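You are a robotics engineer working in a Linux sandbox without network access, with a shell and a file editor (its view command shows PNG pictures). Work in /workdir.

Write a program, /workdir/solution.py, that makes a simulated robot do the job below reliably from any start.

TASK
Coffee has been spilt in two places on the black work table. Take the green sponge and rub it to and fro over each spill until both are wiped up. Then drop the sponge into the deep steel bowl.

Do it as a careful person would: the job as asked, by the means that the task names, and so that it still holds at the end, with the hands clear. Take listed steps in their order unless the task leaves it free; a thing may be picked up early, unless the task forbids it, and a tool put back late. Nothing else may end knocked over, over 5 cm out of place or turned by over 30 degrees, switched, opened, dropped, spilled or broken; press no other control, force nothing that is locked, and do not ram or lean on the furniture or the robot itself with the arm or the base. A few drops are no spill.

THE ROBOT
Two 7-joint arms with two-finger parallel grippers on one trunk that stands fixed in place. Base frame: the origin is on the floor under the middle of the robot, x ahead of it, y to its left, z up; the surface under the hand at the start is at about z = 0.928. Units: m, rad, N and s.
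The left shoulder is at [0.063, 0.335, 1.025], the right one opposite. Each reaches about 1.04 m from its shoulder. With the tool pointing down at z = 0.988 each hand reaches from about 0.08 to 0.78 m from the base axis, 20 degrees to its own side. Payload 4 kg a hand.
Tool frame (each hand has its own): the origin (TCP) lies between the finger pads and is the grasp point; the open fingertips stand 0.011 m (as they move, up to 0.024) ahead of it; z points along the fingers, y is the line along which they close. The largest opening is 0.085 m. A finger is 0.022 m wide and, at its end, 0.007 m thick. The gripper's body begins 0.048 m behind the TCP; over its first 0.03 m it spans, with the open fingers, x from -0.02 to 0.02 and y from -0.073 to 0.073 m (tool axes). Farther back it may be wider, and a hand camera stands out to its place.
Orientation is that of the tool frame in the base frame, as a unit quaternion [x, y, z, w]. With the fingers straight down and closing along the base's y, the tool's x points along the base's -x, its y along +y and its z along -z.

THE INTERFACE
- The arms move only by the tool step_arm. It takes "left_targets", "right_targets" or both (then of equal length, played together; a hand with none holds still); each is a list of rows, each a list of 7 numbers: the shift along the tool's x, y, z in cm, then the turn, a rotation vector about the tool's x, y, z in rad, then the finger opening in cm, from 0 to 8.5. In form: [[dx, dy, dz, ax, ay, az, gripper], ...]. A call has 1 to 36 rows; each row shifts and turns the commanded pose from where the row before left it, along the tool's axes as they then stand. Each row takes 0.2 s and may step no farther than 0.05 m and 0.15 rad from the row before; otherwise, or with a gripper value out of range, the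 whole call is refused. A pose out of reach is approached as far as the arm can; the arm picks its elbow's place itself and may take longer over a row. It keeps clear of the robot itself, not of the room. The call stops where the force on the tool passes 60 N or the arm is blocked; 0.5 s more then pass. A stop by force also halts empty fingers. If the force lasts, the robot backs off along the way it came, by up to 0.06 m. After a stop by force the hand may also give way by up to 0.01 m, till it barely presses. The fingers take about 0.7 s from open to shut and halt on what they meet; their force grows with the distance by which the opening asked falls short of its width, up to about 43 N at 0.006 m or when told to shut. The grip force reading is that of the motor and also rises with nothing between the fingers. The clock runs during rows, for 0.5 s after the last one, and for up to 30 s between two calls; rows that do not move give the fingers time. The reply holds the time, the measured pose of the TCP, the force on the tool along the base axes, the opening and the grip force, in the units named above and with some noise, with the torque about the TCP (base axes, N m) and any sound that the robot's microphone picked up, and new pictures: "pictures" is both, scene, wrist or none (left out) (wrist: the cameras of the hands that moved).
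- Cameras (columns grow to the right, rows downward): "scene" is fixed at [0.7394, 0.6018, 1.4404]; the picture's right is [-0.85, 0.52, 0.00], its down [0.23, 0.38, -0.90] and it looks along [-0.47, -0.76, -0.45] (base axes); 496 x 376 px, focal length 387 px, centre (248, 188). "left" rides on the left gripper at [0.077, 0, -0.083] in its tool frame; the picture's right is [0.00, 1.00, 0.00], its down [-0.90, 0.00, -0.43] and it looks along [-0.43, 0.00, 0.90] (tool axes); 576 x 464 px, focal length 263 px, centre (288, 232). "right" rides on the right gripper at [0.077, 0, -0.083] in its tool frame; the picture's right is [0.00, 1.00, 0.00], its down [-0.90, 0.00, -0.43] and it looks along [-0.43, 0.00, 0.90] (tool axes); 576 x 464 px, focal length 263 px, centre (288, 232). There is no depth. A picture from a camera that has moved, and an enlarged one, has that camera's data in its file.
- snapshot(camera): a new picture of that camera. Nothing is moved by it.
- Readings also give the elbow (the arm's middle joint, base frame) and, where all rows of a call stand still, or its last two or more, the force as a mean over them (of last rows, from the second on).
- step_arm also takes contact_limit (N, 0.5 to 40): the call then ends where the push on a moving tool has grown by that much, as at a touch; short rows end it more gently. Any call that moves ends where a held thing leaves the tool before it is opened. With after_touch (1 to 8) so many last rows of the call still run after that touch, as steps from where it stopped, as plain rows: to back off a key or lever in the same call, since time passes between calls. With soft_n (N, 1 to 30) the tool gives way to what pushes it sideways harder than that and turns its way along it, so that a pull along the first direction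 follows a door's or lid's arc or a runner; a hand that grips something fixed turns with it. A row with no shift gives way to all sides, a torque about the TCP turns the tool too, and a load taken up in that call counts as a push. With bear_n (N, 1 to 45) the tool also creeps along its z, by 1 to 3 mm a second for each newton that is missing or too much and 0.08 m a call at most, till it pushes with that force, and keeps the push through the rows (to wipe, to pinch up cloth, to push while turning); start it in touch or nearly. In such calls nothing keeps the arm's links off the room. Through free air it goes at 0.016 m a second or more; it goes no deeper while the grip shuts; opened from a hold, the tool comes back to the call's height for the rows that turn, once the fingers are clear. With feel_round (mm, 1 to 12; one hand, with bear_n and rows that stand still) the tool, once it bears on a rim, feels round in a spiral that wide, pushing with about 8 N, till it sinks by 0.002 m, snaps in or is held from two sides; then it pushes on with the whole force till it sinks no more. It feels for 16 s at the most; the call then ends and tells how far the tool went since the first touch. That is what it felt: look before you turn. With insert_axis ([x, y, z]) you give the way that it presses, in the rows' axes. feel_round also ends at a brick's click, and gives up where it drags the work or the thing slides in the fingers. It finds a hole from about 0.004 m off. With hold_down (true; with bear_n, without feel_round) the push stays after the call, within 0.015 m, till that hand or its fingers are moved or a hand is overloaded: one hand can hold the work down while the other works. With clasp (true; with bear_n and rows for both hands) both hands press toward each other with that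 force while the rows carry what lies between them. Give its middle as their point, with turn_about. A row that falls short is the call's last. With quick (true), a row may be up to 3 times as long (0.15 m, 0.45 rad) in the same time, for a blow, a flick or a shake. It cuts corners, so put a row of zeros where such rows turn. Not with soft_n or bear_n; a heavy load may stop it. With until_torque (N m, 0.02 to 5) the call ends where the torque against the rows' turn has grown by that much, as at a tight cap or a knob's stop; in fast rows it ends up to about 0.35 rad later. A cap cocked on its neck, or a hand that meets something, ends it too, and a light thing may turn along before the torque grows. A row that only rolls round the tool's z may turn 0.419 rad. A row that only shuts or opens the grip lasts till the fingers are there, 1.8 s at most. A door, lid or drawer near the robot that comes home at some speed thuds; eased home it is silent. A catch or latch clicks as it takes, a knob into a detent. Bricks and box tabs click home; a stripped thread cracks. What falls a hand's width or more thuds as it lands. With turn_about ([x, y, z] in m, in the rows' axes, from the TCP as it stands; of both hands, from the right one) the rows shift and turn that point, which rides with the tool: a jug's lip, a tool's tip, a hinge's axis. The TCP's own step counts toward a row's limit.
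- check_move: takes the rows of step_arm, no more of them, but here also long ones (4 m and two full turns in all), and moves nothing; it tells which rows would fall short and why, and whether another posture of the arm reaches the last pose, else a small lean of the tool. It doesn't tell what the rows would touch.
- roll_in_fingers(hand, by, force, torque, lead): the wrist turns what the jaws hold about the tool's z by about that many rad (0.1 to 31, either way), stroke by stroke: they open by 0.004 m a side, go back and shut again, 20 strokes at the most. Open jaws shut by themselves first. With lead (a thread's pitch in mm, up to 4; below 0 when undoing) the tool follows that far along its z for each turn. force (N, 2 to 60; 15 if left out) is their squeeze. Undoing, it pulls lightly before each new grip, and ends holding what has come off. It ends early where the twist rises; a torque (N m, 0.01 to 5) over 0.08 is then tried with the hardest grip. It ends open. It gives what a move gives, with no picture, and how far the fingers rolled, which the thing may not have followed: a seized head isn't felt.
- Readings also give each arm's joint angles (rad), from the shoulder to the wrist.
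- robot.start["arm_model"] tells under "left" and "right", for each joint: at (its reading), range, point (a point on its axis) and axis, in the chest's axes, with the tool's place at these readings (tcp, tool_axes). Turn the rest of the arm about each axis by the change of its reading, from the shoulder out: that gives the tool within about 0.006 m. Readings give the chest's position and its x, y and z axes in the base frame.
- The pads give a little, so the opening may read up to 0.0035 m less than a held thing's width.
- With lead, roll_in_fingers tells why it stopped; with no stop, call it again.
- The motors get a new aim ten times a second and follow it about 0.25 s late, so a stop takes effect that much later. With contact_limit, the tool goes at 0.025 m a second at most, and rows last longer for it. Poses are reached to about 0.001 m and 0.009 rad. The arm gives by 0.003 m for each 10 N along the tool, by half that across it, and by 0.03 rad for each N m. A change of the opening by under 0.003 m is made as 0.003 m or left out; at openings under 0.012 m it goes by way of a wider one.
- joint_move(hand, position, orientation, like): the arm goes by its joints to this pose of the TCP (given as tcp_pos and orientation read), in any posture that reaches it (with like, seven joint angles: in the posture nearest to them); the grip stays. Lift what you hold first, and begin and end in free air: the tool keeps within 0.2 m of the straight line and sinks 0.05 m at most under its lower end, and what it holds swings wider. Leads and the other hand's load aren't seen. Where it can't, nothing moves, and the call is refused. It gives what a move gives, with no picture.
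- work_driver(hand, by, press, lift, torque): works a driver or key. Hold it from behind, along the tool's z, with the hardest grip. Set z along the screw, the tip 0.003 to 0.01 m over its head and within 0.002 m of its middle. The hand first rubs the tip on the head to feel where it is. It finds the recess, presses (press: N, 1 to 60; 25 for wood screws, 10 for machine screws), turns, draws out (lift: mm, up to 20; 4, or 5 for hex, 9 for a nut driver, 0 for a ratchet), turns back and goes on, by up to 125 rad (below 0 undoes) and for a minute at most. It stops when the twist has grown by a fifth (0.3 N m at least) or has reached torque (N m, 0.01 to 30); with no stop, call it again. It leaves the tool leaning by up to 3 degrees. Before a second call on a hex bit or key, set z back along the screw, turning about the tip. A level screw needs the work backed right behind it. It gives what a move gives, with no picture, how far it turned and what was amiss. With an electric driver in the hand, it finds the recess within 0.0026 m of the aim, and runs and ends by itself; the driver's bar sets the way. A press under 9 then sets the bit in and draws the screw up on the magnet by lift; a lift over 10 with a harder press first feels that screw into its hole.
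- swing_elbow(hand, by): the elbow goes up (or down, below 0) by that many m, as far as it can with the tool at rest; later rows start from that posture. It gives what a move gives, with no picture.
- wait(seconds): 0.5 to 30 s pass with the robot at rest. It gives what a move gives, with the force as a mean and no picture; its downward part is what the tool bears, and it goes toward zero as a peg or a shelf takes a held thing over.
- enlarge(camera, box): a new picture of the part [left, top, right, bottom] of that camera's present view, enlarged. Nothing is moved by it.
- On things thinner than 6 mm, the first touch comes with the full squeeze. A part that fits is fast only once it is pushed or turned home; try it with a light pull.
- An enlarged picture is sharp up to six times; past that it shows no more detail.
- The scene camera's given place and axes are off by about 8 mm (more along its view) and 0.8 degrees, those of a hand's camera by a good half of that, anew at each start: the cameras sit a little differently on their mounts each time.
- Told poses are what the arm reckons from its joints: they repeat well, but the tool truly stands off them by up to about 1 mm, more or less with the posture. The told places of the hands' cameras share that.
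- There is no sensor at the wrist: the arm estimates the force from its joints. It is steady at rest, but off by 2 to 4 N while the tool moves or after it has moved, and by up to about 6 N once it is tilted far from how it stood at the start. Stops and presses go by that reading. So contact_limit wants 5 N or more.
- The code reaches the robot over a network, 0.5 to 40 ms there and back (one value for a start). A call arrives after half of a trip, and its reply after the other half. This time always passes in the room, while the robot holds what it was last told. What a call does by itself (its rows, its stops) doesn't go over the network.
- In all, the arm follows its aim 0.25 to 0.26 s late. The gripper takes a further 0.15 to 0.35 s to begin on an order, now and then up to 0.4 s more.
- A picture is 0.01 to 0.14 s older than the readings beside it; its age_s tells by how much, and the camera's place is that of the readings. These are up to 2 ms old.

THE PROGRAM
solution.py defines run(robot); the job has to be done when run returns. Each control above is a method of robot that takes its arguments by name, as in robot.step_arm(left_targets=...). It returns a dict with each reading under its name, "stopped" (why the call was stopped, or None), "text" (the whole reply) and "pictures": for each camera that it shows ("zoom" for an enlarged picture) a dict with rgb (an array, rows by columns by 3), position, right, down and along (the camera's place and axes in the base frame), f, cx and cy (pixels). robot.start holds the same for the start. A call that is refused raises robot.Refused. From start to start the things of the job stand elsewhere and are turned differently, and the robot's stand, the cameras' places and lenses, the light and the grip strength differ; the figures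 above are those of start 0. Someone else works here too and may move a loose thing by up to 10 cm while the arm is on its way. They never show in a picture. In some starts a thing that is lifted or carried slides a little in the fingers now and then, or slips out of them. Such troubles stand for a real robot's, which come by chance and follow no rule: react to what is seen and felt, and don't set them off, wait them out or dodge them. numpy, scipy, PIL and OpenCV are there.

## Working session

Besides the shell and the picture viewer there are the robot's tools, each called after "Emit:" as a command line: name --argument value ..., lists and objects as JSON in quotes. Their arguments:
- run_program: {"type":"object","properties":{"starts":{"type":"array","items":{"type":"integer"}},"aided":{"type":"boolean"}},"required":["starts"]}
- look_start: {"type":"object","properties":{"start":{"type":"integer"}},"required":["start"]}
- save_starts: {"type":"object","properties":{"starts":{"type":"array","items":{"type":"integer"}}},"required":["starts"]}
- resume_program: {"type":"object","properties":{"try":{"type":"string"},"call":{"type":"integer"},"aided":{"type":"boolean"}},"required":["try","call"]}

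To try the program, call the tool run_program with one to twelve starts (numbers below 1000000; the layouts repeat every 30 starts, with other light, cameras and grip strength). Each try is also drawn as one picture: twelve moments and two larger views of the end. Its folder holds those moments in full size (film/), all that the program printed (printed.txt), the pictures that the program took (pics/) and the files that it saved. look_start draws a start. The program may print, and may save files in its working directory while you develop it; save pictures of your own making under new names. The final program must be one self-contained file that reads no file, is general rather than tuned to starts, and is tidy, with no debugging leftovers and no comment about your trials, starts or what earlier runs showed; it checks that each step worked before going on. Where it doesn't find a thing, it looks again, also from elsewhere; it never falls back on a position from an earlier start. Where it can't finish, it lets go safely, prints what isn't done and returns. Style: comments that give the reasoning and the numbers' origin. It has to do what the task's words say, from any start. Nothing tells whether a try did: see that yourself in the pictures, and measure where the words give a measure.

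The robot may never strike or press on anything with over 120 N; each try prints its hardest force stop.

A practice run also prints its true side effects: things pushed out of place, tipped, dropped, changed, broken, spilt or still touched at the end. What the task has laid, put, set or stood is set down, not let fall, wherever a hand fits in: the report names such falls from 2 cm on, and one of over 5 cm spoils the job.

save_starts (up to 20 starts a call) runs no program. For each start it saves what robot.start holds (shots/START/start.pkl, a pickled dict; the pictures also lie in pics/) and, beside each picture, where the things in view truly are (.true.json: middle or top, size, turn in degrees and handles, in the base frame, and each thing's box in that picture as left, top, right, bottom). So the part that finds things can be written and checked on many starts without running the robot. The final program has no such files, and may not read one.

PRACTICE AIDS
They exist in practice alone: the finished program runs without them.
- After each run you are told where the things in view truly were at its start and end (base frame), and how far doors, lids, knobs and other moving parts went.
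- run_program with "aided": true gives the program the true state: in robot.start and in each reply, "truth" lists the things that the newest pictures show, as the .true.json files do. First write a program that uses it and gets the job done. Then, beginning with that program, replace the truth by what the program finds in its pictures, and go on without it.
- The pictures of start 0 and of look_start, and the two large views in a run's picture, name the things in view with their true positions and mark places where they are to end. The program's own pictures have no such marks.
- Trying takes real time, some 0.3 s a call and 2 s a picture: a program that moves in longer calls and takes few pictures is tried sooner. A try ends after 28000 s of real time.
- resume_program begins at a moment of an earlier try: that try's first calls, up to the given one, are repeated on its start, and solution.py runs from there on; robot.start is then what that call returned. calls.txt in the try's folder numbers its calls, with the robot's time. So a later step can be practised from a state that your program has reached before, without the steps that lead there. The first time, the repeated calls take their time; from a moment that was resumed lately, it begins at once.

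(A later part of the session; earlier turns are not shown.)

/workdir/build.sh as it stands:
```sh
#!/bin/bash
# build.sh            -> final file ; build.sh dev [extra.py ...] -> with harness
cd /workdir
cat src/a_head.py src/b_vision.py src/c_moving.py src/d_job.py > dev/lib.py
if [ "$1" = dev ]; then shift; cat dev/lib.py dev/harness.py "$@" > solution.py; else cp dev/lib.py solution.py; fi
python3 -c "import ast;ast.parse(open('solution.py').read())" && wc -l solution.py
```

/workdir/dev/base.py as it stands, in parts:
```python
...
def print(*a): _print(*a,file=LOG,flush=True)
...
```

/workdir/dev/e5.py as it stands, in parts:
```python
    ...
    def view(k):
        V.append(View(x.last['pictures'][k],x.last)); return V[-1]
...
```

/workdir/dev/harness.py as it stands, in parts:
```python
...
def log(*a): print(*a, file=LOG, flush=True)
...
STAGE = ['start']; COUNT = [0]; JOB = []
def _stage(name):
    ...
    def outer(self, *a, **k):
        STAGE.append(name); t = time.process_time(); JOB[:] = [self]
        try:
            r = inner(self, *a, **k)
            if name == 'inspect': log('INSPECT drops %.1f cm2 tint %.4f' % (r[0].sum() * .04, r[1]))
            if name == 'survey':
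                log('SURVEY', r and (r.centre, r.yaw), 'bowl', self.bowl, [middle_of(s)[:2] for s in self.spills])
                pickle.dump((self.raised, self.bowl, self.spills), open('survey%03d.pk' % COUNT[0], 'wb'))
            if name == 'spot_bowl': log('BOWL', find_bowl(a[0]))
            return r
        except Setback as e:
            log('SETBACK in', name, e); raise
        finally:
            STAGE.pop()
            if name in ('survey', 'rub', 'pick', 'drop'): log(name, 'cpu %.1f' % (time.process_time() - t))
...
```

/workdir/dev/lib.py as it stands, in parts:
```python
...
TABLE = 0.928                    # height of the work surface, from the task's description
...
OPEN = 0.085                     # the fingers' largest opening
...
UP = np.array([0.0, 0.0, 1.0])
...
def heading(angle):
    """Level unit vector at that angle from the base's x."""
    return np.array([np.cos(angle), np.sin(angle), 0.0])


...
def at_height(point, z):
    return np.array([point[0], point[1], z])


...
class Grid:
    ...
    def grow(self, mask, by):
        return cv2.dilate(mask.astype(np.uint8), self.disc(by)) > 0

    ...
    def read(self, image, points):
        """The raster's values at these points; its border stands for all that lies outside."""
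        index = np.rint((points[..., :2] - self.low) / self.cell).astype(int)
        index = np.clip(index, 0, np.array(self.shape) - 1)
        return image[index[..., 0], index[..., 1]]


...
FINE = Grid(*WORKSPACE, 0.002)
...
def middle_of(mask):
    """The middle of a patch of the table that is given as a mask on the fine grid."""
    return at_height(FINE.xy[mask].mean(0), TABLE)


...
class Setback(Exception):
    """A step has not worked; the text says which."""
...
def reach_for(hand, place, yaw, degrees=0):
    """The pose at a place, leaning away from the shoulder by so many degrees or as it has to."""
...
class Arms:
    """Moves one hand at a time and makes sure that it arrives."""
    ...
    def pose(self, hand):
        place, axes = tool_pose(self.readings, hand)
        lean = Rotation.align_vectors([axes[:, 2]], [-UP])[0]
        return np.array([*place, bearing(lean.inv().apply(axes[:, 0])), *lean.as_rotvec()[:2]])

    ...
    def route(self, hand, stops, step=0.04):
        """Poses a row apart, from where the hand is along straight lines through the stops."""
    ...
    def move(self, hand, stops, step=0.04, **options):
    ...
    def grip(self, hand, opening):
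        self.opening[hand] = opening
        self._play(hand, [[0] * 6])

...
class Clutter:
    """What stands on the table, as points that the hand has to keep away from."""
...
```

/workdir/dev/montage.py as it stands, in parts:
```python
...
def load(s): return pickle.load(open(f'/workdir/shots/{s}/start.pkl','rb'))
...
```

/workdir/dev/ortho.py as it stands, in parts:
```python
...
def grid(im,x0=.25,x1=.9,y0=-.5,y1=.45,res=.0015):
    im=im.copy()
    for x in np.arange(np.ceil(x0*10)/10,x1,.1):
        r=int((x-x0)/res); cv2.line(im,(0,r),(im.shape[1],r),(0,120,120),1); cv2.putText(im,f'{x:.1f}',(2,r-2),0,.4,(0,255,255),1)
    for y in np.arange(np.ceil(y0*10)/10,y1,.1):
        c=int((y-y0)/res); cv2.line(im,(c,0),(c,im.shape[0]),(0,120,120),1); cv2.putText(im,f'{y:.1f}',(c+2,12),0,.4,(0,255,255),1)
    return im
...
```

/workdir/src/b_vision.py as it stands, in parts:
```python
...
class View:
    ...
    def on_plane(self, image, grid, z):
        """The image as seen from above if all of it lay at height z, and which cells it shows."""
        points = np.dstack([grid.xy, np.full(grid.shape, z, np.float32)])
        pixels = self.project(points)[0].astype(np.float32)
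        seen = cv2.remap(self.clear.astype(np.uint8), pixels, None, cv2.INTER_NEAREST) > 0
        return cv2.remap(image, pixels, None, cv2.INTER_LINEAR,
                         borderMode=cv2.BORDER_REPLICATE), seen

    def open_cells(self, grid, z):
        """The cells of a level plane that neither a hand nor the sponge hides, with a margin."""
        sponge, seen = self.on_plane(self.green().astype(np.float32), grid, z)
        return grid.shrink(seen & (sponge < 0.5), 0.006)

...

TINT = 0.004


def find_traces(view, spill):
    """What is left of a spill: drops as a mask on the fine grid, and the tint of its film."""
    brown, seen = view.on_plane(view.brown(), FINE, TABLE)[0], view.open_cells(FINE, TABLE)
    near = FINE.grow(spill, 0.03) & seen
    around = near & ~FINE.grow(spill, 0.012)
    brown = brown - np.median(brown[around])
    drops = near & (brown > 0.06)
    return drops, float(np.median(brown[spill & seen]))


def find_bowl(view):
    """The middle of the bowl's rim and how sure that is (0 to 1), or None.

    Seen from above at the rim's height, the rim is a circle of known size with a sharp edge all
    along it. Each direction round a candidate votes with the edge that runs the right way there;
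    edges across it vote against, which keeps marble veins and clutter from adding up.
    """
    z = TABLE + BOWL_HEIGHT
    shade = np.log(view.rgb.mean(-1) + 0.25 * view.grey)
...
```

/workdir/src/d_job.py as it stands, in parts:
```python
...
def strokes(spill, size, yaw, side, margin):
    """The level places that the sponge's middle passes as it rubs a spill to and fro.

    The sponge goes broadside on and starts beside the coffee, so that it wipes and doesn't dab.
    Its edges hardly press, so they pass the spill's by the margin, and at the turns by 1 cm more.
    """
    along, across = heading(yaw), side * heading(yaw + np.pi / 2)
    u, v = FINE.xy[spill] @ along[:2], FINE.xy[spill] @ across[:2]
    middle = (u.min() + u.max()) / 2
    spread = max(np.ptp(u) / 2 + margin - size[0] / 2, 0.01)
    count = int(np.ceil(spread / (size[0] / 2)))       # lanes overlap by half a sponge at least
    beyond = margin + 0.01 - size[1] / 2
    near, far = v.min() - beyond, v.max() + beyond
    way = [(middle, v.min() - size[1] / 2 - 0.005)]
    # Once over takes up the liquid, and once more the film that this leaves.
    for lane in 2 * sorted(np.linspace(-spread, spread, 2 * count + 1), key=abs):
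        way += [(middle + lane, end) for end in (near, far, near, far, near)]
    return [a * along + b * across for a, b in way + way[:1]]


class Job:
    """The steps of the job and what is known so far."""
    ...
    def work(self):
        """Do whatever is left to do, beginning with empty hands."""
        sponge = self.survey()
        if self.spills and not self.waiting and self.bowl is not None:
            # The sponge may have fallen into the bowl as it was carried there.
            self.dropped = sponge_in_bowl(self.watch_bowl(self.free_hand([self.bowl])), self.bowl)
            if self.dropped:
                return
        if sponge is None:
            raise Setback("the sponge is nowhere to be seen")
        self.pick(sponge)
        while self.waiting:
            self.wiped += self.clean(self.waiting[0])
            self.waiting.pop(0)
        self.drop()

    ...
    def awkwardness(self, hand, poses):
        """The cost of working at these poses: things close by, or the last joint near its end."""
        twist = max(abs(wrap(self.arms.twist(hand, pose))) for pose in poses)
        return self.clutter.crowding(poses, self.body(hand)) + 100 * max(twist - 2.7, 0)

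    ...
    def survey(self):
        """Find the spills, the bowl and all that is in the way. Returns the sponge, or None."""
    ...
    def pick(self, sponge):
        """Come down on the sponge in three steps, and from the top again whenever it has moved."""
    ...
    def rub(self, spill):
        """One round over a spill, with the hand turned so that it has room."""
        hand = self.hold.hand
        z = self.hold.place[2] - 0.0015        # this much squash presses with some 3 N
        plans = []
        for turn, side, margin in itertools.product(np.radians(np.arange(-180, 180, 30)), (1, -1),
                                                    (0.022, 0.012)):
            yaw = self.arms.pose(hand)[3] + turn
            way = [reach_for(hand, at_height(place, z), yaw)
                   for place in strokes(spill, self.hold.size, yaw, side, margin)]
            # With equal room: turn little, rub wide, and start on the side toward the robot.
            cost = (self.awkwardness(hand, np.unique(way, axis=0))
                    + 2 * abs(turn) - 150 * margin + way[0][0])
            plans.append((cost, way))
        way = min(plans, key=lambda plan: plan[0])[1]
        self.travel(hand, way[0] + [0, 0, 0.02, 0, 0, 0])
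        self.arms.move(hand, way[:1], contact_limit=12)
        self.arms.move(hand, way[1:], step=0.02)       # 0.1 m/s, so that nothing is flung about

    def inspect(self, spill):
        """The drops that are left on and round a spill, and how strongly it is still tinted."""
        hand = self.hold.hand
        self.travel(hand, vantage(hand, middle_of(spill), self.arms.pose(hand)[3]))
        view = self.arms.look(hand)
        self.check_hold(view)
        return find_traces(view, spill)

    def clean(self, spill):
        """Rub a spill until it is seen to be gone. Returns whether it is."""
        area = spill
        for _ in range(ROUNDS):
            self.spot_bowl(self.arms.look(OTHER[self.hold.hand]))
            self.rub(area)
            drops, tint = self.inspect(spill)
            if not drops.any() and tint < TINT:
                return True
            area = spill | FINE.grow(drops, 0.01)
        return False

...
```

```bash
cd /workdir; ls runs; cat dev/summ.py; cat dev/x_dry.py dev/x_rounds.py
```

```text
002_start0
003_start0
004_start0
005_start0
006_start1
006_start2
006_start3
006_start4
006_start5
006_start6
007_start10
007_start11
007_start12
007_start13
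007_start14
007_start15
007_start16
007_start17
007_start18
007_start7
007_start8
007_start9
008_start1
008_start1208
008_start305
008_start32
008_start43213
008_start63
008_start900016
008_start94
009_start1
009_start16
010_start14
010_start16
010_start17
010_start305
010_start34
010_start66
011_start16
011_start17
011_start34
011_start66
012_start16
012_start34
import sys,glob,re,json,pickle,os; sys.path.insert(0,'/workdir/dev')
from lib import *
def truth(s):
    T={}
    for c in('left','right','scene'):
        for t in json.load(open(f'/workdir/shots/{s}/pics/000_{c}.true.json'))['things']: T[t['name']]=t
    return np.array(T['green sponge']['centre'][:2]),np.array(T['deep steel bowl']['centre'][:2])
def true_gaps(d):
    s=int(d.split('start')[1])%30
    if s>=20 or not os.path.exists(d+'/trace.pk'): return ''
    c,b=truth(s); xy=COARSE.xy-c; P=[]
    for m,h in((np.linalg.norm(xy-[.052,-.129],axis=-1)<.04,.1),(np.linalg.norm(xy-[.036,-.085],axis=-1)<.012,.088),(np.linalg.norm(xy-[.029,-.066],axis=-1)<.009,.085),(np.linalg.norm(xy-[.005,-.315],axis=-1)<.016,.14),(np.linalg.norm(xy-[.07,-.41],axis=-1)<.055,.072),((xy[...,0]>.1)&(xy[...,0]<.25)&(xy[...,1]>.015)&(xy[...,1]<.18),.14)):
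        P.append(np.column_stack([COARSE.xy[m],np.full(m.sum(),TABLE+h)]))
    C=Clutter(np.vstack(P),at_height(b,1.029)); G={}
    for st,h,poses,boxes,gap,crowd in pickle.load(open(d+'/trace.pk','rb')):
        st=st if st in('pick','rub','drop') else 'else'; g=G.get(st,(1,1,0)); G[st]=(min(g[0],C.gaps(poses,boxes).min()),min(g[1],gap),max(g[2],crowd))
    return ' '.join(f'{k} {1000*v[0]:.0f}/{1000*v[1]:.0f}/{v[2]:.1f}' for k,v in sorted(G.items()))
for d in sorted(glob.glob(f'/workdir/runs/{sys.argv[1]}_*'),key=lambda d:int(d.split('start')[1])):
    L=open(d+'/log.txt').read().split('\n')
    ins=' '.join('%s/%.0f'%(l.split()[2],1000*float(l.split()[5])) for l in L if l.startswith('INSPECT'))
    iou=[float(l.split()[2]) for l in L if l.startswith('HOLD')]
    bw=' '.join('-' if 'None' in l else l.split()[-1][1:4] for l in L if l.startswith('BOWL'))
    def poses(tag): return [np.array(re.search(r'\[(.*?)\]',l).group(1).split(),float) for l in L if l.startswith(tag+' ') and ' F ' in l]
    rub=poses('rub'); yaws=sorted({int(np.degrees(p[3])) for p in rub}); dr=poses('drop')
    low=min(dr,key=lambda p:p[2]) if dr else np.zeros(6)
    fz=[float(re.search(r'F \[(.*?)\]',l).group(1).split(',')[2]) for l in L if l.startswith('rub ') and ' F ' in l]
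    print(d.split('start')[1],'| drops/tint',ins,'| iou %.2f'%min(iou+[1]),'| bowl',bw,'| yaw',yaws,'z %.3f'%max([p[2] for p in rub]+[0]),'F %.0f'%max(fz+[0]),'| drop z %.3f lean %.0f'%(low[2],np.degrees(np.hypot(*low[4:]))),'| looks',len(glob.glob(d+'/p*_pick_*.pkl')),[l[11:80] for l in L if l.startswith('SETBACK')][:3] or '','\n      true gap/seen gap/crowding:',true_gaps(d))
_insp = Job.inspect
def _insp2(self, spill):
    r = _insp(self, spill)
    for k in range(4):
        self.arms.robot.wait(seconds=8); t = find_traces(self.arms.look(self.hold.hand), spill); log('DRY', self.arms.readings['clock'], round(t[1], 4))
    return r
Job.inspect = _insp2
TINT = -1
ROUNDS = 3
```

View /workdir/start0/pics/000_scene.png

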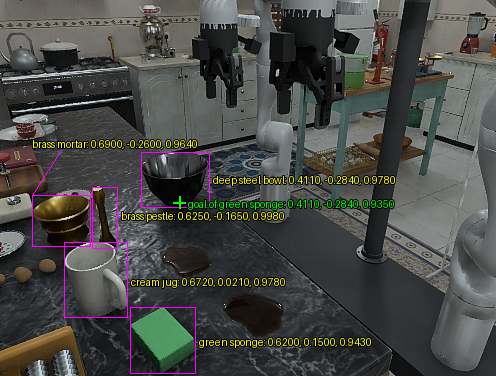

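```bash
cd /workdir && python3 dev/summ.py 012; python3 dev/summ.py 011; python3 - <<'E'
import pickle
for s in range(0,20):
    try:
        d=pickle.load(open(f'/workdir/shots/{s}/start.pkl','rb')); print(s,d['left_tcp_pos'],d['right_tcp_pos'])
    except Exception as e: print(s,e)
E
ls shots | tr '\n' ' '; nproc
```

```text
16 | drops/tint 0.0/1 0.0/3 | iou 0.91 | bowl .79 .79 .91 .89 | yaw [69, 70, 99] z 0.976 F 5 | drop z 1.024 lean 6 | looks 6  
      true gap/seen gap/crowding: drop 15/20/1.0 else 40/40/0.0 pick 16/16/0.8 rub 16/14/1.5
34 | drops/tint 0.0/0 0.0/-0 | iou 0.90 | bowl .82 .81 .91 .87 | yaw [100] z 0.976 F 5 | drop z 1.020 lean 6 | looks 5  
      true gap/seen gap/crowding: drop 11/19/1.4 else 40/40/0.0 pick 16/18/0.6 rub 20/18/1.3
16 | drops/tint 0.0/0 0.0/3 | iou 0.91 | bowl .77 .76 .91 .89 | yaw [69, 70, 99] z 0.976 F 4 | drop z 1.024 lean 6 | looks 6  
      true gap/seen gap/crowding: drop 15/20/1.0 else 40/40/0.0 pick 16/17/2.2 rub 4/2/12.7
17 | drops/tint 0.0/-1 0.0/3 | iou 0.93 | bowl .80 .79 .87 .78 | yaw [99, 100] z 0.976 F 3 | drop z 1.034 lean 34 | looks 5  
      true gap/seen gap/crowding: drop 21/20/0.4 else 40/40/0.0 pick 17/25/0.4 rub 17/14/2.9
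34 | drops/tint 0.0/0 0.0/-3 | iou 0.89 | bowl .81 .80 .91 .88 | yaw [10, 100] z 0.976 F 5 | drop z 1.023 lean 5 | looks 5  
      true gap/seen gap/crowding: drop 13/19/1.0 else 40/40/0.0 pick 16/18/0.7 rub 8/3/5.3
66 | drops/tint 0.0/-1 0.0/3 | iou 0.92 | bowl .61 .61 .92 .89 | yaw [99] z 0.976 F 5 | drop z 1.024 lean 0 | looks 6  
      true gap/seen gap/crowding: drop 12/21/1.0 else 40/40/0.0 pick 16/13/1.3 rub 16/13/2.8
0 [0.3531, 0.1288, 1.2527] [0.3449, -0.1498, 1.2197]
1 [0.3374, 0.168, 1.2199] [0.361, -0.1045, 1.22]
2 [0.357, 0.1183, 1.2198] [0.3463, -0.1469, 1.2197]
3 [0.3411, 0.1578, 1.2198] [0.363, -0.1011, 1.2201]
4 [0.3314, 0.1769, 1.2195] [0.3607, -0.1063, 1.2198]
5 [0.3431, 0.155, 1.2198] [0.3527, -0.1325, 1.22]
6 [0.3131, 0.2087, 1.2199] [0.3704, -0.0618, 1.2466]
7 [0.3412, 0.1582, 1.2197] [0.3376, -0.1666, 1.2195]
8 [0.3442, 0.1505, 1.2198] [0.3488, -0.1425, 1.2195]
9 [0.3384, 0.1644, 1.2199] [0.3556, -0.1205, 1.2195]
10 [0.3277, 0.1852, 1.2199] [0.3617, -0.1032, 1.2195]
11 [0.3063, 0.2175, 1.2203] [0.3684, -0.0751, 1.2466]
12 [0.3077, 0.2168, 1.2196] [0.3738, -0.0486, 1.2193]
13 [0.3482, 0.1426, 1.2444] [0.3443, -0.1516, 1.2194]
14 [0.3498, 0.1392, 1.2204] [0.359, -0.1128, 1.2196]
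15 [0.3275, 0.1835, 1.2194] [0.3675, -0.0798, 1.2199]
16 [0.3518, 0.1339, 1.2199] [0.349, -0.1404, 1.2197]
17 [0.3493, 0.1401, 1.2197] [0.3492, -0.1399, 1.2449]
18 [0.3387, 0.1641, 1.2202] [0.3439, -0.1526, 1.2196]
19 [0.3128, 0.2074, 1.2192] [0.3693, -0.0708, 1.2198]
0 1 10 11 12 13 14 15 16 17 18 19 2 3 4 5 6 7 8 9 2
```

```bash
cd /workdir && cp -r src dev/src_v012 && python3 - <<'E'
import re
p='src/b_vision.py'; s=open(p).read()
a=s.index('TINT = 0.004'); b=s.index('def find_bowl')
s=s[:a]+'''def find_traces(view, spill):
    """What is left on and round a spill, as a mask on the fine grid."""
    brown, seen = view.on_plane(view.brown(), FINE, TABLE)[0], view.open_cells(FINE, TABLE)
    if seen[spill].mean() < 0.9:       # what is hidden is not known to be clean
        return spill
    near = FINE.grow(spill, 0.03) & seen
    brown = brown - np.median(brown[near & ~FINE.grow(spill, 0.012)])
    drops = near & (brown > 0.06)      # well above the grain, well below a puddle
    # A film is too faint for single cells, but clean stone varies by only 0.003 over a whole spill.
    return drops | spill if np.median(brown[spill & seen]) > 0.006 else drops


'''+s[b:]
open(p,'w').write(s)

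p='src/d_job.py'; s=open(p).read()
s=s.replace('''    # Once over takes up the liquid, and once more the film that this leaves.
''','''    # Once over takes up the puddle, and once more what that has smeared.
''')
s=s.replace('''        self.pick(sponge)
        while self.waiting:
''','''        self.pick(sponge)
        if len(self.spills) < 2:
            self.survey()              # the sponge may have lain in front of one
        while self.waiting:
''')
s=s.replace('''            cost = (self.awkwardness(hand, np.unique(way, axis=0))
                    + 2 * abs(turn) - 150 * margin + way[0][0])
            plans.append((cost, way))
        way = min(plans, key=lambda plan: plan[0])[1]
''','''            awkwardness = self.awkwardness(hand, np.unique(way, axis=0))
            if awkwardness < 20:               # more is no near miss: part of the hand would hit
                plans.append((awkwardness + 2 * abs(turn) - 150 * margin + way[0][0], way))
        if not plans:
            raise Setback("there is no room to rub a spill")
        way = min(plans, key=lambda plan: plan[0])[1]
''')
s=s.replace('''        """The drops that are left on and round a spill, and how strongly it is still tinted."""
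''','''        """What is left of a spill, seen from above it with the sponge still in hand."""
''')
s=s.replace('''            drops, tint = self.inspect(spill)
            if not drops.any() and tint < TINT:
                return True
            area = spill | FINE.grow(drops, 0.01)
''','''            left = self.inspect(spill)
            if not left.any():
                return True
            area = spill | left
''')
open(p,'w').write(s)

p='dev/harness.py'; s=open(p).read()
s=s.replace("""            if name == 'inspect': log('INSPECT drops %.1f cm2 tint %.4f' % (r[0].sum() * .04, r[1]))
""","")
s+='''
_traces = find_traces
def find_traces(view, spill):
    r = _traces(view, spill)
    brown, seen = view.on_plane(view.brown(), FINE, TABLE)[0], view.open_cells(FINE, TABLE)
    near = FINE.grow(spill, 0.03) & seen
    brown = brown - np.median(brown[near & ~FINE.grow(spill, 0.012)])
    log('INSPECT drops %.1f cm2 tint %.4f seen %.2f' % ((near & (brown > .06)).sum() * .04, np.median(brown[spill & seen]), seen[spill].mean()))
    return r
'''
open(p,'w').write(s)
E
cat > dev/x_fault.py <<'E'

# ---- fault injection, chosen by layout
LAY = {0:.1288,1:.168,2:.1183,3:.1578,4:.1769,5:.155,6:.2087,8:.1505,9:.1644,10:.1852,11:.2175,13:.1426,14:.1392,15:.1835,16:.1339}
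DONE = set()
def once(tag):
    if tag in DONE: return False
    DONE.add(tag); return True
def slip(job):
    """open and shut again behind the program's back"""
    a = job.arms; hand = job.hold.hand; o = a.opening[hand]
    log('FAULT slip at', a.pose(hand)); a.grip(hand, OPEN); a.grip(hand, o)
def slide(job, dx, dz):
    a = job.arms; hand = job.hold.hand; o = a.opening[hand]; p = a.pose(hand)
    low = reach_for(hand, at_height(p, job.hold.place[2]), p[3]); a.move(hand, [low], contact_limit=12)
    a.grip(hand, .07); q = low.copy(); q[:3] += dx * heading(p[3]) + dz * UP; a.move(hand, [q]); a.grip(hand, o); a.move(hand, [p]); log('FAULT slide', dx, dz)
FAULT = [None]
_fmove = Arms.move
def _faulty_move(self, hand, stops, step=0.04, **o):
    job = JOB[0]; f = FAULT[0]; st = STAGE[-1]
    if job.hold and f == 'carry' and st == 'watch_bowl' and once(f):
        poses = self.route(hand, stops, step); _fmove(self, hand, [stops[0], poses[len(poses) // 2]]); slip(job); raise Setback('injected: held thing left')
    _fmove(self, hand, stops, step, **o)
    if job.hold:
        if f == 'lift' and st == 'pick' and once(f): slip(job)
        if f == 'inspect' and st == 'inspect' and once(f): slip(job)
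        if f == 'overbowl' and st == 'watch_bowl' and once(f): slip(job)
        if f == 'prerub' and st == 'rub' and once(f): slip(job)
Arms.move = _faulty_move
_fclean = Job.clean
def _faulty_clean(self, spill):
    f = FAULT[0]
    if f == 'slide_x' and once(f): slide(self, .012, 0)
    if f == 'slide_z' and once(f): slide(self, .004, .008)
    return _fclean(self, spill)
Job.clean = _faulty_clean
_fsurvey = Job.survey
def _faulty_survey(self):
    f = FAULT[0]; s = _fsurvey(self)
    if f == 'stale' and once(f):
        s = s._replace(centre=s.centre + [-.06, .08, 0], yaw=s.yaw + .5); self.bowl = self.bowl + [.0, .1, 0]; self.clutter = Clutter(self.raised, self.bowl)
    if f == 'stale2' and once(f):
        s = s._replace(centre=s.centre + [-.03, -.095, 0], yaw=s.yaw - .5); self.bowl = self.bowl + [-.07, -.07, 0]; self.clutter = Clutter(self.raised, self.bowl)
    return s
Job.survey = _faulty_survey
_fspills = find_spills
def find_spills(views):
    r = _fspills(views); log('SPILLS', len(views), [middle_of(s)[:2] for s in r])
    if FAULT[0] == 'hidden' and not JOB[0].hold: r = [s for s in r if middle_of(s)[1] < max(middle_of(t)[1] for t in r)]
    return r
_frun = run
def run(robot):
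    y = robot.start['left_tcp_pos'][1]; lay = min(LAY, key=lambda k: abs(LAY[k] - y))
    FAULT[0] = PLAN.get(lay); print('fault', FAULT[0]); _frun(robot)
PLAN = {0:'lift',1:'inspect',2:'carry',4:'overbowl',5:'prerub',6:'slide_x',8:'slide_z',10:'stale',11:'stale2',13:'hidden'}
E
./build.sh dev dev/x_fault.py
```

```text
973 solution.py
```

Emit:
run_program --starts '[30,31,62,124,95,96,38,40,41,43]'

```text
start 30: the program ran to its end; ended at 239 s after 155 calls; force stops 0; side effects: none; picture: runs/013_start30/film.png
truly, at the start (base frame, m): green sponge middle [0.62, 0.15, 0.943]; deep steel bowl middle [0.411, -0.284, 0.978], turned -51.0 degrees; brass pestle middle [0.625, -0.165, 0.998], turned -90.0 degrees; cream jug middle [0.672, 0.021, 0.978], turned 110.0 degrees; brass mortar middle [0.69, -0.26, 0.964], turned -90.0 degrees
truly, at the end (base frame, m): green sponge middle [0.412, -0.284, 0.963]; deep steel bowl middle [0.411, -0.284, 0.978], turned -51.0 degrees; sour cherry middle [0.643, -0.422, 0.942], turned -90.0 degrees; sour cherry middle [0.643, -0.399, 0.942], turned -90.0 degrees
truly, parts that move: cherry stoner plunger slides from 0 (shut) to 22 (open) mm: -0 at the start, -0 to -0 on the way, -0 at the end; front noodle roll turns from 0 (shut) to 360 (open) degrees: 0 at the start, 0 to 0 on the way, 0 at the end; back noodle roll turns from 0 (shut) to 360 (open) degrees: 0 at the start, 0 to 0 on the way, 0 at the end; noodle roller crank turns from 0 (shut) to 360 (open) degrees: 0 at the start, 0 to 0 on the way, 0 at the end; butter churn crank turns from 0 (shut) to 360 (open) degrees: 0 at the start, 0 to 0 on the way, 0 at the end; churn dasher turns from 0 (shut) to 360 (open) degrees: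 0 at the start, 0 to 0 on the way, 0 at the end
fault carry
Setback: injected: held thing left.
Both spills are wiped up and the sponge is in the bowl.

start 31: the program ran to its end; ended at 180 s after 95 calls; force stops 0; side effects: none; picture: runs/013_start31/film.png
truly, at the start (base frame, m): green sponge middle [0.57, 0.2, 0.943]; deep steel bowl middle [0.398, -0.285, 0.978], turned -67.0 degrees; brass pestle middle [0.575, -0.115, 0.998], turned -90.0 degrees; cream jug middle [0.622, 0.071, 0.978], turned 110.0 degrees; brass mortar middle [0.64, -0.21, 0.964], turned -90.0 degrees; dried lime middle [0.696, -0.087, 0.942], turned -90.0 degrees; sour cherry middle [0.593, -0.349, 0.942], turned -90.0 degrees; front noodle roll middle [0.704, 0.3, 1.016], turned to 0.0 degrees (shut 0.0, open 360.0)
truly, at the end (base frame, m): green sponge middle [0.395, -0.286, 0.964]; deep steel bowl middle [0.398, -0.285, 0.978], turned -67.0 degrees; sour cherry middle [0.593, -0.372, 0.942], turned -90.0 degrees; sour cherry middle [0.593, -0.349, 0.942], turned -90.0 degrees; saucer middle [0.605, -0.36, 0.937], turned -90.0 degrees; sour cherry middle [0.616, -0.372, 0.942], turned -90.0 degrees; sour cherry middle [0.616, -0.349, 0.942], turned -90.0 degrees
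truly, parts that move: front noodle roll turns from 0 (shut) to 360 (open) degrees: 0 at the start, 0 to 0 on the way, 0 at the end; noodle roller crank turns from 0 (shut) to 360 (open) degrees: 0 at the start, 0 to 0 on the way, 0 at the end; cherry stoner plunger slides from 0 (shut) to 22 (open) mm: -0 at the start, -0 to -0 on the way, -0 at the end; back noodle roll turns from 0 (shut) to 360 (open) degrees: 0 at the start, 0 to 0 on the way, 0 at the end; butter churn crank turns from 0 (shut) to 360 (open) degrees: 0 at the start, 0 to 0 on the way, 0 at the end; churn dasher turns from 0 (shut) to 360 (open) degrees: 0 at the start, 0 to 0 on the way, 0 at the end
fault None
Both spills are wiped up and the sponge is in the bowl.

start 62: the program ran to its end; ended at 404 s after 288 calls; force stops 0; side effects: none; picture: runs/013_start62/film.png
truly, at the start (base frame, m): green sponge middle [0.57, 0.15, 0.943]; deep steel bowl middle [0.356, -0.301, 0.978], turned -30.0 degrees; brass pestle middle [0.575, -0.165, 0.998], turned -90.0 degrees; cream jug middle [0.622, 0.021, 0.978], turned 110.0 degrees; brass mortar middle [0.64, -0.26, 0.964], turned -90.0 degrees; front noodle roll middle [0.704, 0.25, 1.016], turned to 0.0 degrees (shut 0.0, open 360.0); dried lime middle [0.696, -0.137, 0.942], turned -90.0 degrees; back noodle roll middle [0.733, 0.25, 1.016], turned to 0.0 degrees (shut 0.0, open 360.0)
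truly, at the end (base frame, m): green sponge middle [0.357, -0.3, 0.963]; deep steel bowl middle [0.356, -0.301, 0.978], turned -30.0 degrees; sour cherry middle [0.593, -0.422, 0.942], turned -90.0 degrees; sour cherry middle [0.593, -0.399, 0.942], turned -90.0 degrees; saucer middle [0.605, -0.41, 0.937], turned -90.0 degrees; sour cherry middle [0.616, -0.422, 0.942], turned -90.0 degrees; sour cherry middle [0.616, -0.399, 0.942], turned -90.0 degrees; brass pestle middle [0.575, -0.165, 0.998], turned -90.0 degrees
truly, parts that move: front noodle roll turns from 0 (shut) to 360 (open) degrees: 0 at the start, 0 to 0 on the way, 0 at the end; back noodle roll turns from 0 (shut) to 360 (open) degrees: 0 at the start, 0 to 0 on the way, 0 at the end; noodle roller crank turns from 0 (shut) to 360 (open) degrees: 0 at the start, 0 to 0 on the way, 0 at the end; cherry stoner plunger slides from 0 (shut) to 22 (open) mm: -0 at the start, -0 to -0 on the way, -0 at the end; butter churn crank turns from 0 (shut) to 360 (open) degrees: 0 at the start, 0 to 0 on the way, 0 at the end; churn dasher turns from 0 (shut) to 360 (open) degrees: 0 at the start, 0 to 0 on the way, 0 at the end
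fault hidden
Both spills are wiped up and the sponge is in the bowl.

start 124: the program ran to its end; ended at 171 s after 98 calls; force stops 0; side effects: none; picture: runs/013_start124/film.png
truly, at the start (base frame, m): green sponge middle [0.62, 0.25, 0.943]; deep steel bowl middle [0.437, -0.226, 0.978], turned 52.0 degrees; brass pestle middle [0.625, -0.065, 0.998], turned -90.0 degrees; brass mortar middle [0.69, -0.16, 0.964], turned -90.0 degrees; cream jug middle [0.672, 0.121, 0.978], turned 110.0 degrees; sour cherry middle [0.643, -0.299, 0.942], turned -90.0 degrees
truly, at the end (base frame, m): green sponge middle [0.438, -0.226, 0.963]; deep steel bowl middle [0.437, -0.226, 0.978], turned 52.0 degrees
truly, parts that move: cherry stoner plunger slides from 0 (shut) to 22 (open) mm: -0 at the start, -0 to -0 on the way, -0 at the end; front noodle roll turns from 0 (shut) to 360 (open) degrees: 0 at the start, 0 to 0 on the way, 0 at the end; back noodle roll turns from 0 (shut) to 360 (open) degrees: 0 at the start, 0 to 0 on the way, 0 at the end; noodle roller crank turns from 0 (shut) to 360 (open) degrees: 0 at the start, 0 to 0 on the way, 0 at the end; butter churn crank turns from 0 (shut) to 360 (open) degrees: 0 at the start, 0 to 0 on the way, 0 at the end; churn dasher turns from 0 (shut) to 360 (open) degrees: 0 at the start, 0 to 0 on the way, 0 at the end
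fault stale2
Both spills are wiped up and the sponge is in the bowl.

start 95: the program ran to its end; ended at 171 s after 93 calls; force stops 0; side effects: none; picture: runs/013_start95/film.png
truly, at the start (base frame, m): green sponge middle [0.67, 0.2, 0.943]; deep steel bowl middle [0.462, -0.317, 0.978], turned 23.0 degrees; brass pestle middle [0.675, -0.115, 0.998], turned -90.0 degrees
truly, at the end (base frame, m): green sponge middle [0.464, -0.323, 0.96]; deep steel bowl middle [0.462, -0.317, 0.978], turned 23.0 degrees
truly, parts that move: cherry stoner plunger slides from 0 (shut) to 22 (open) mm: -0 at the start, -0 to -0 on the way, -0 at the end; front noodle roll turns from 0 (shut) to 360 (open) degrees: 0 at the start, 0 to 0 on the way, 0 at the end; back noodle roll turns from 0 (shut) to 360 (open) degrees: 0 at the start, 0 to 0 on the way, 0 at the end; noodle roller crank turns from 0 (shut) to 360 (open) degrees: 0 at the start, 0 to 0 on the way, 0 at the end; butter churn crank turns from 0 (shut) to 360 (open) degrees: 0 at the start, 0 to 0 on the way, 0 at the end; churn dasher turns from 0 (shut) to 360 (open) degrees: 0 at the start, 0 to 0 on the way, 0 at the end
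fault None
Both spills are wiped up and the sponge is in the bowl.

start 96: the program ran to its end; ended at 181 s after 98 calls; force stops 0; side effects: none; picture: runs/013_start96/film.png
truly, at the start (base frame, m): green sponge middle [0.62, 0.25, 0.943]; deep steel bowl middle [0.452, -0.176, 0.978], turned 62.0 degrees; brass pestle middle [0.625, -0.065, 0.998], turned -90.0 degrees; brass mortar middle [0.69, -0.16, 0.964], turned -90.0 degrees; cream jug middle [0.672, 0.121, 0.978], turned 110.0 degrees; dried lime middle [0.746, -0.037, 0.942], turned -90.0 degrees; sour cherry middle [0.643, -0.299, 0.942], turned -90.0 degrees; sour cherry middle [0.666, -0.299, 0.942], turned -90.0 degrees; sour cherry middle [0.643, -0.322, 0.942], turned -90.0 degrees; saucer middle [0.655, -0.31, 0.937], turned -90.0 degrees; dried lime middle [0.789, -0.035, 0.942], turned -90.0 degrees; sour cherry middle [0.666, -0.322, 0.942], turned -90.0 degrees; cherry stoner plunger middle [0.78, -0.32, 1.071], slid to -0.0 (shut 0.0, open 0.022)
truly, at the end (base frame, m): green sponge middle [0.451, -0.174, 0.964]; deep steel bowl middle [0.452, -0.176, 0.978], turned 62.0 degrees
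truly, parts that move: cherry stoner plunger slides from 0 (shut) to 22 (open) mm: -0 at the start, -0 to -0 on the way, -0 at the end; front noodle roll turns from 0 (shut) to 360 (open) degrees: 0 at the start, 0 to 0 on the way, 0 at the end; back noodle roll turns from 0 (shut) to 360 (open) degrees: 0 at the start, 0 to 0 on the way, 0 at the end; butter churn crank turns from 0 (shut) to 360 (open) degrees: 0 at the start, 0 to 0 on the way, 0 at the end; noodle roller crank turns from 0 (shut) to 360 (open) degrees: 0 at the start, 0 to 0 on the way, 0 at the end; churn dasher turns from 0 (shut) to 360 (open) degrees: 0 at the start, 0 to 0 on the way, 0 at the end
fault stale2
Both spills are wiped up and the sponge is in the bowl.

start 38: the program ran to its end; ended at 252 s after 159 calls; force stops 0; side effects: none; picture: runs/013_start38/film.png
truly, at the start (base frame, m): green sponge middle [0.57, 0.15, 0.943]; deep steel bowl middle [0.398, -0.343, 0.978], turned 171.0 degrees; brass pestle middle [0.575, -0.165, 0.998], turned -90.0 degrees; cream jug middle [0.622, 0.021, 0.978], turned 110.0 degrees; brass mortar middle [0.64, -0.26, 0.964], turned -90.0 degrees; front noodle roll middle [0.704, 0.25, 1.016], turned to 0.0 degrees (shut 0.0, open 360.0)
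truly, at the end (base frame, m): green sponge middle [0.402, -0.349, 0.961]; deep steel bowl middle [0.398, -0.343, 0.978], turned 171.0 degrees; sour cherry middle [0.593, -0.422, 0.942], turned -90.0 degrees; sour cherry middle [0.593, -0.399, 0.942], turned -90.0 degrees; saucer middle [0.605, -0.41, 0.937], turned -90.0 degrees; sour cherry middle [0.616, -0.422, 0.942], turned -90.0 degrees; sour cherry middle [0.616, -0.399, 0.942], turned -90.0 degrees; brass pestle middle [0.575, -0.165, 0.998], turned -90.0 degrees
truly, parts that move: front noodle roll turns from 0 (shut) to 360 (open) degrees: 0 at the start, 0 to 0 on the way, 0 at the end; cherry stoner plunger slides from 0 (shut) to 22 (open) mm: -0 at the start, -0 to -0 on the way, -0 at the end; back noodle roll turns from 0 (shut) to 360 (open) degrees: 0 at the start, 0 to 0 on the way, 0 at the end; noodle roller crank turns from 0 (shut) to 360 (open) degrees: 0 at the start, 0 to 0 on the way, 0 at the end; butter churn crank turns from 0 (shut) to 360 (open) degrees: 0 at the start, 0 to 0 on the way, 0 at the end; churn dasher turns from 0 (shut) to 360 (open) degrees: 0 at the start, 0 to 0 on the way, 0 at the end
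fault lift
Setback: the sponge is not in the fingers.
Both spills are wiped up and the sponge is in the bowl.

start 40: the program ran to its end; ended at 369 s after 227 calls; force stops 0; side effects: none; picture: runs/013_start40/film.png
truly, at the start (base frame, m): green sponge middle [0.62, 0.2, 0.943]; deep steel bowl middle [0.452, -0.18, 0.978], turned 61.0 degrees; brass pestle middle [0.625, -0.115, 0.998], turned -90.0 degrees; cream jug middle [0.672, 0.071, 0.978], turned 110.0 degrees; brass mortar middle [0.69, -0.21, 0.964], turned -90.0 degrees
truly, at the end (base frame, m): green sponge middle [0.448, -0.177, 0.963]; deep steel bowl middle [0.452, -0.18, 0.978], turned 61.0 degrees; sour cherry middle [0.643, -0.372, 0.942], turned -90.0 degrees
truly, parts that move: cherry stoner plunger slides from 0 (shut) to 22 (open) mm: -0 at the start, -0 to -0 on the way, -0 at the end; front noodle roll turns from 0 (shut) to 360 (open) degrees: 0 at the start, 0 to 0 on the way, 0 at the end; back noodle roll turns from 0 (shut) to 360 (open) degrees: 0 at the start, 0 to 0 on the way, 0 at the end; noodle roller crank turns from 0 (shut) to 360 (open) degrees: 0 at the start, 0 to 0 on the way, 0 at the end; butter churn crank turns from 0 (shut) to 360 (open) degrees: 0 at the start, 0 to 0 on the way, 0 at the end; churn dasher turns from 0 (shut) to 360 (open) degrees: 0 at the start, 0 to 0 on the way, 0 at the end
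fault slide_x
Setback: the left hand was stopped: stopped in row 1 (left hand): the held thing left the tool; the commanded pose is now the measured one.
Setback: the sponge has slid in the fingers.
Both spills are wiped up and the sponge is in the bowl.

start 41: the program ran to its end; ended at 296 s after 170 calls; force stops 0; side effects: none; picture: runs/013_start41/film.png
truly, at the start (base frame, m): green sponge middle [0.57, 0.25, 0.943]; deep steel bowl middle [0.429, -0.211, 0.978], turned 66.0 degrees; brass pestle middle [0.575, -0.065, 0.998], turned -90.0 degrees; brass mortar middle [0.64, -0.16, 0.964], turned -90.0 degrees; cream jug middle [0.622, 0.121, 0.978], turned 110.0 degrees; sour cherry middle [0.593, -0.299, 0.942], turned -90.0 degrees; sour cherry middle [0.593, -0.322, 0.942], turned -90.0 degrees; sour cherry middle [0.616, -0.299, 0.942], turned -90.0 degrees; saucer middle [0.605, -0.31, 0.937], turned -90.0 degrees; dried lime middle [0.696, -0.037, 0.942], turned -90.0 degrees; sour cherry middle [0.616, -0.322, 0.942], turned -90.0 degrees
truly, at the end (base frame, m): green sponge middle [0.427, -0.21, 0.962]; deep steel bowl middle [0.429, -0.211, 0.978], turned 66.0 degrees; sour cherry middle [0.593, -0.322, 0.942], turned -90.0 degrees; sour cherry middle [0.593, -0.299, 0.942], turned -90.0 degrees; saucer middle [0.605, -0.31, 0.937], turned -90.0 degrees; sour cherry middle [0.616, -0.322, 0.942], turned -90.0 degrees; sour cherry middle [0.616, -0.299, 0.942], turned -90.0 degrees
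truly, parts that move: noodle roller crank turns from 0 (shut) to 360 (open) degrees: 0 at the start, 0 to 0 on the way, 0 at the end; cherry stoner plunger slides from 0 (shut) to 22 (open) mm: -0 at the start, -0 to -0 on the way, -0 at the end; front noodle roll turns from 0 (shut) to 360 (open) degrees: 0 at the start, 0 to 0 on the way, 0 at the end; back noodle roll turns from 0 (shut) to 360 (open) degrees: 0 at the start, 0 to 0 on the way, 0 at the end; butter churn crank turns from 0 (shut) to 360 (open) degrees: 0 at the start, 0 to 0 on the way, 0 at the end; churn dasher turns from 0 (shut) to 360 (open) degrees: 0 at the start, 0 to 0 on the way, 0 at the end
fault slide_x
Setback: the sponge has slid in the fingers.
Both spills are wiped up and the sponge is in the bowl.

start 43: the program ran to its end; ended at 170 s after 95 calls; force stops 0; side effects: none; picture: runs/013_start43/film.png
truly, at the start (base frame, m): green sponge middle [0.62, 0.2, 0.943]; deep steel bowl middle [0.418, -0.332, 0.978], turned -13.0 degrees; brass pestle middle [0.625, -0.115, 0.998], turned -90.0 degrees; brass mortar middle [0.69, -0.21, 0.964], turned -90.0 degrees; cream jug middle [0.672, 0.071, 0.978], turned 110.0 degrees
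truly, at the end (base frame, m): green sponge middle [0.418, -0.336, 0.962]; deep steel bowl middle [0.418, -0.332, 0.978], turned -13.0 degrees; sour cherry middle [0.643, -0.372, 0.942], turned -90.0 degrees
truly, parts that move: cherry stoner plunger slides from 0 (shut) to 22 (open) mm: -0 at the start, -0 to -0 on the way, -0 at the end; front noodle roll turns from 0 (shut) to 360 (open) degrees: 0 at the start, 0 to 0 on the way, 0 at the end; back noodle roll turns from 0 (shut) to 360 (open) degrees: 0 at the start, 0 to 0 on the way, 0 at the end; noodle roller crank turns from 0 (shut) to 360 (open) degrees: 0 at the start, 0 to 0 on the way, 0 at the end; butter churn crank turns from 0 (shut) to 360 (open) degrees: 0 at the start, 0 to 0 on the way, 0 at the end; churn dasher turns from 0 (shut) to 360 (open) degrees: 0 at the start, 0 to 0 on the way, 0 at the end
fault stale
Both spills are wiped up and the sponge is in the bowl.
```

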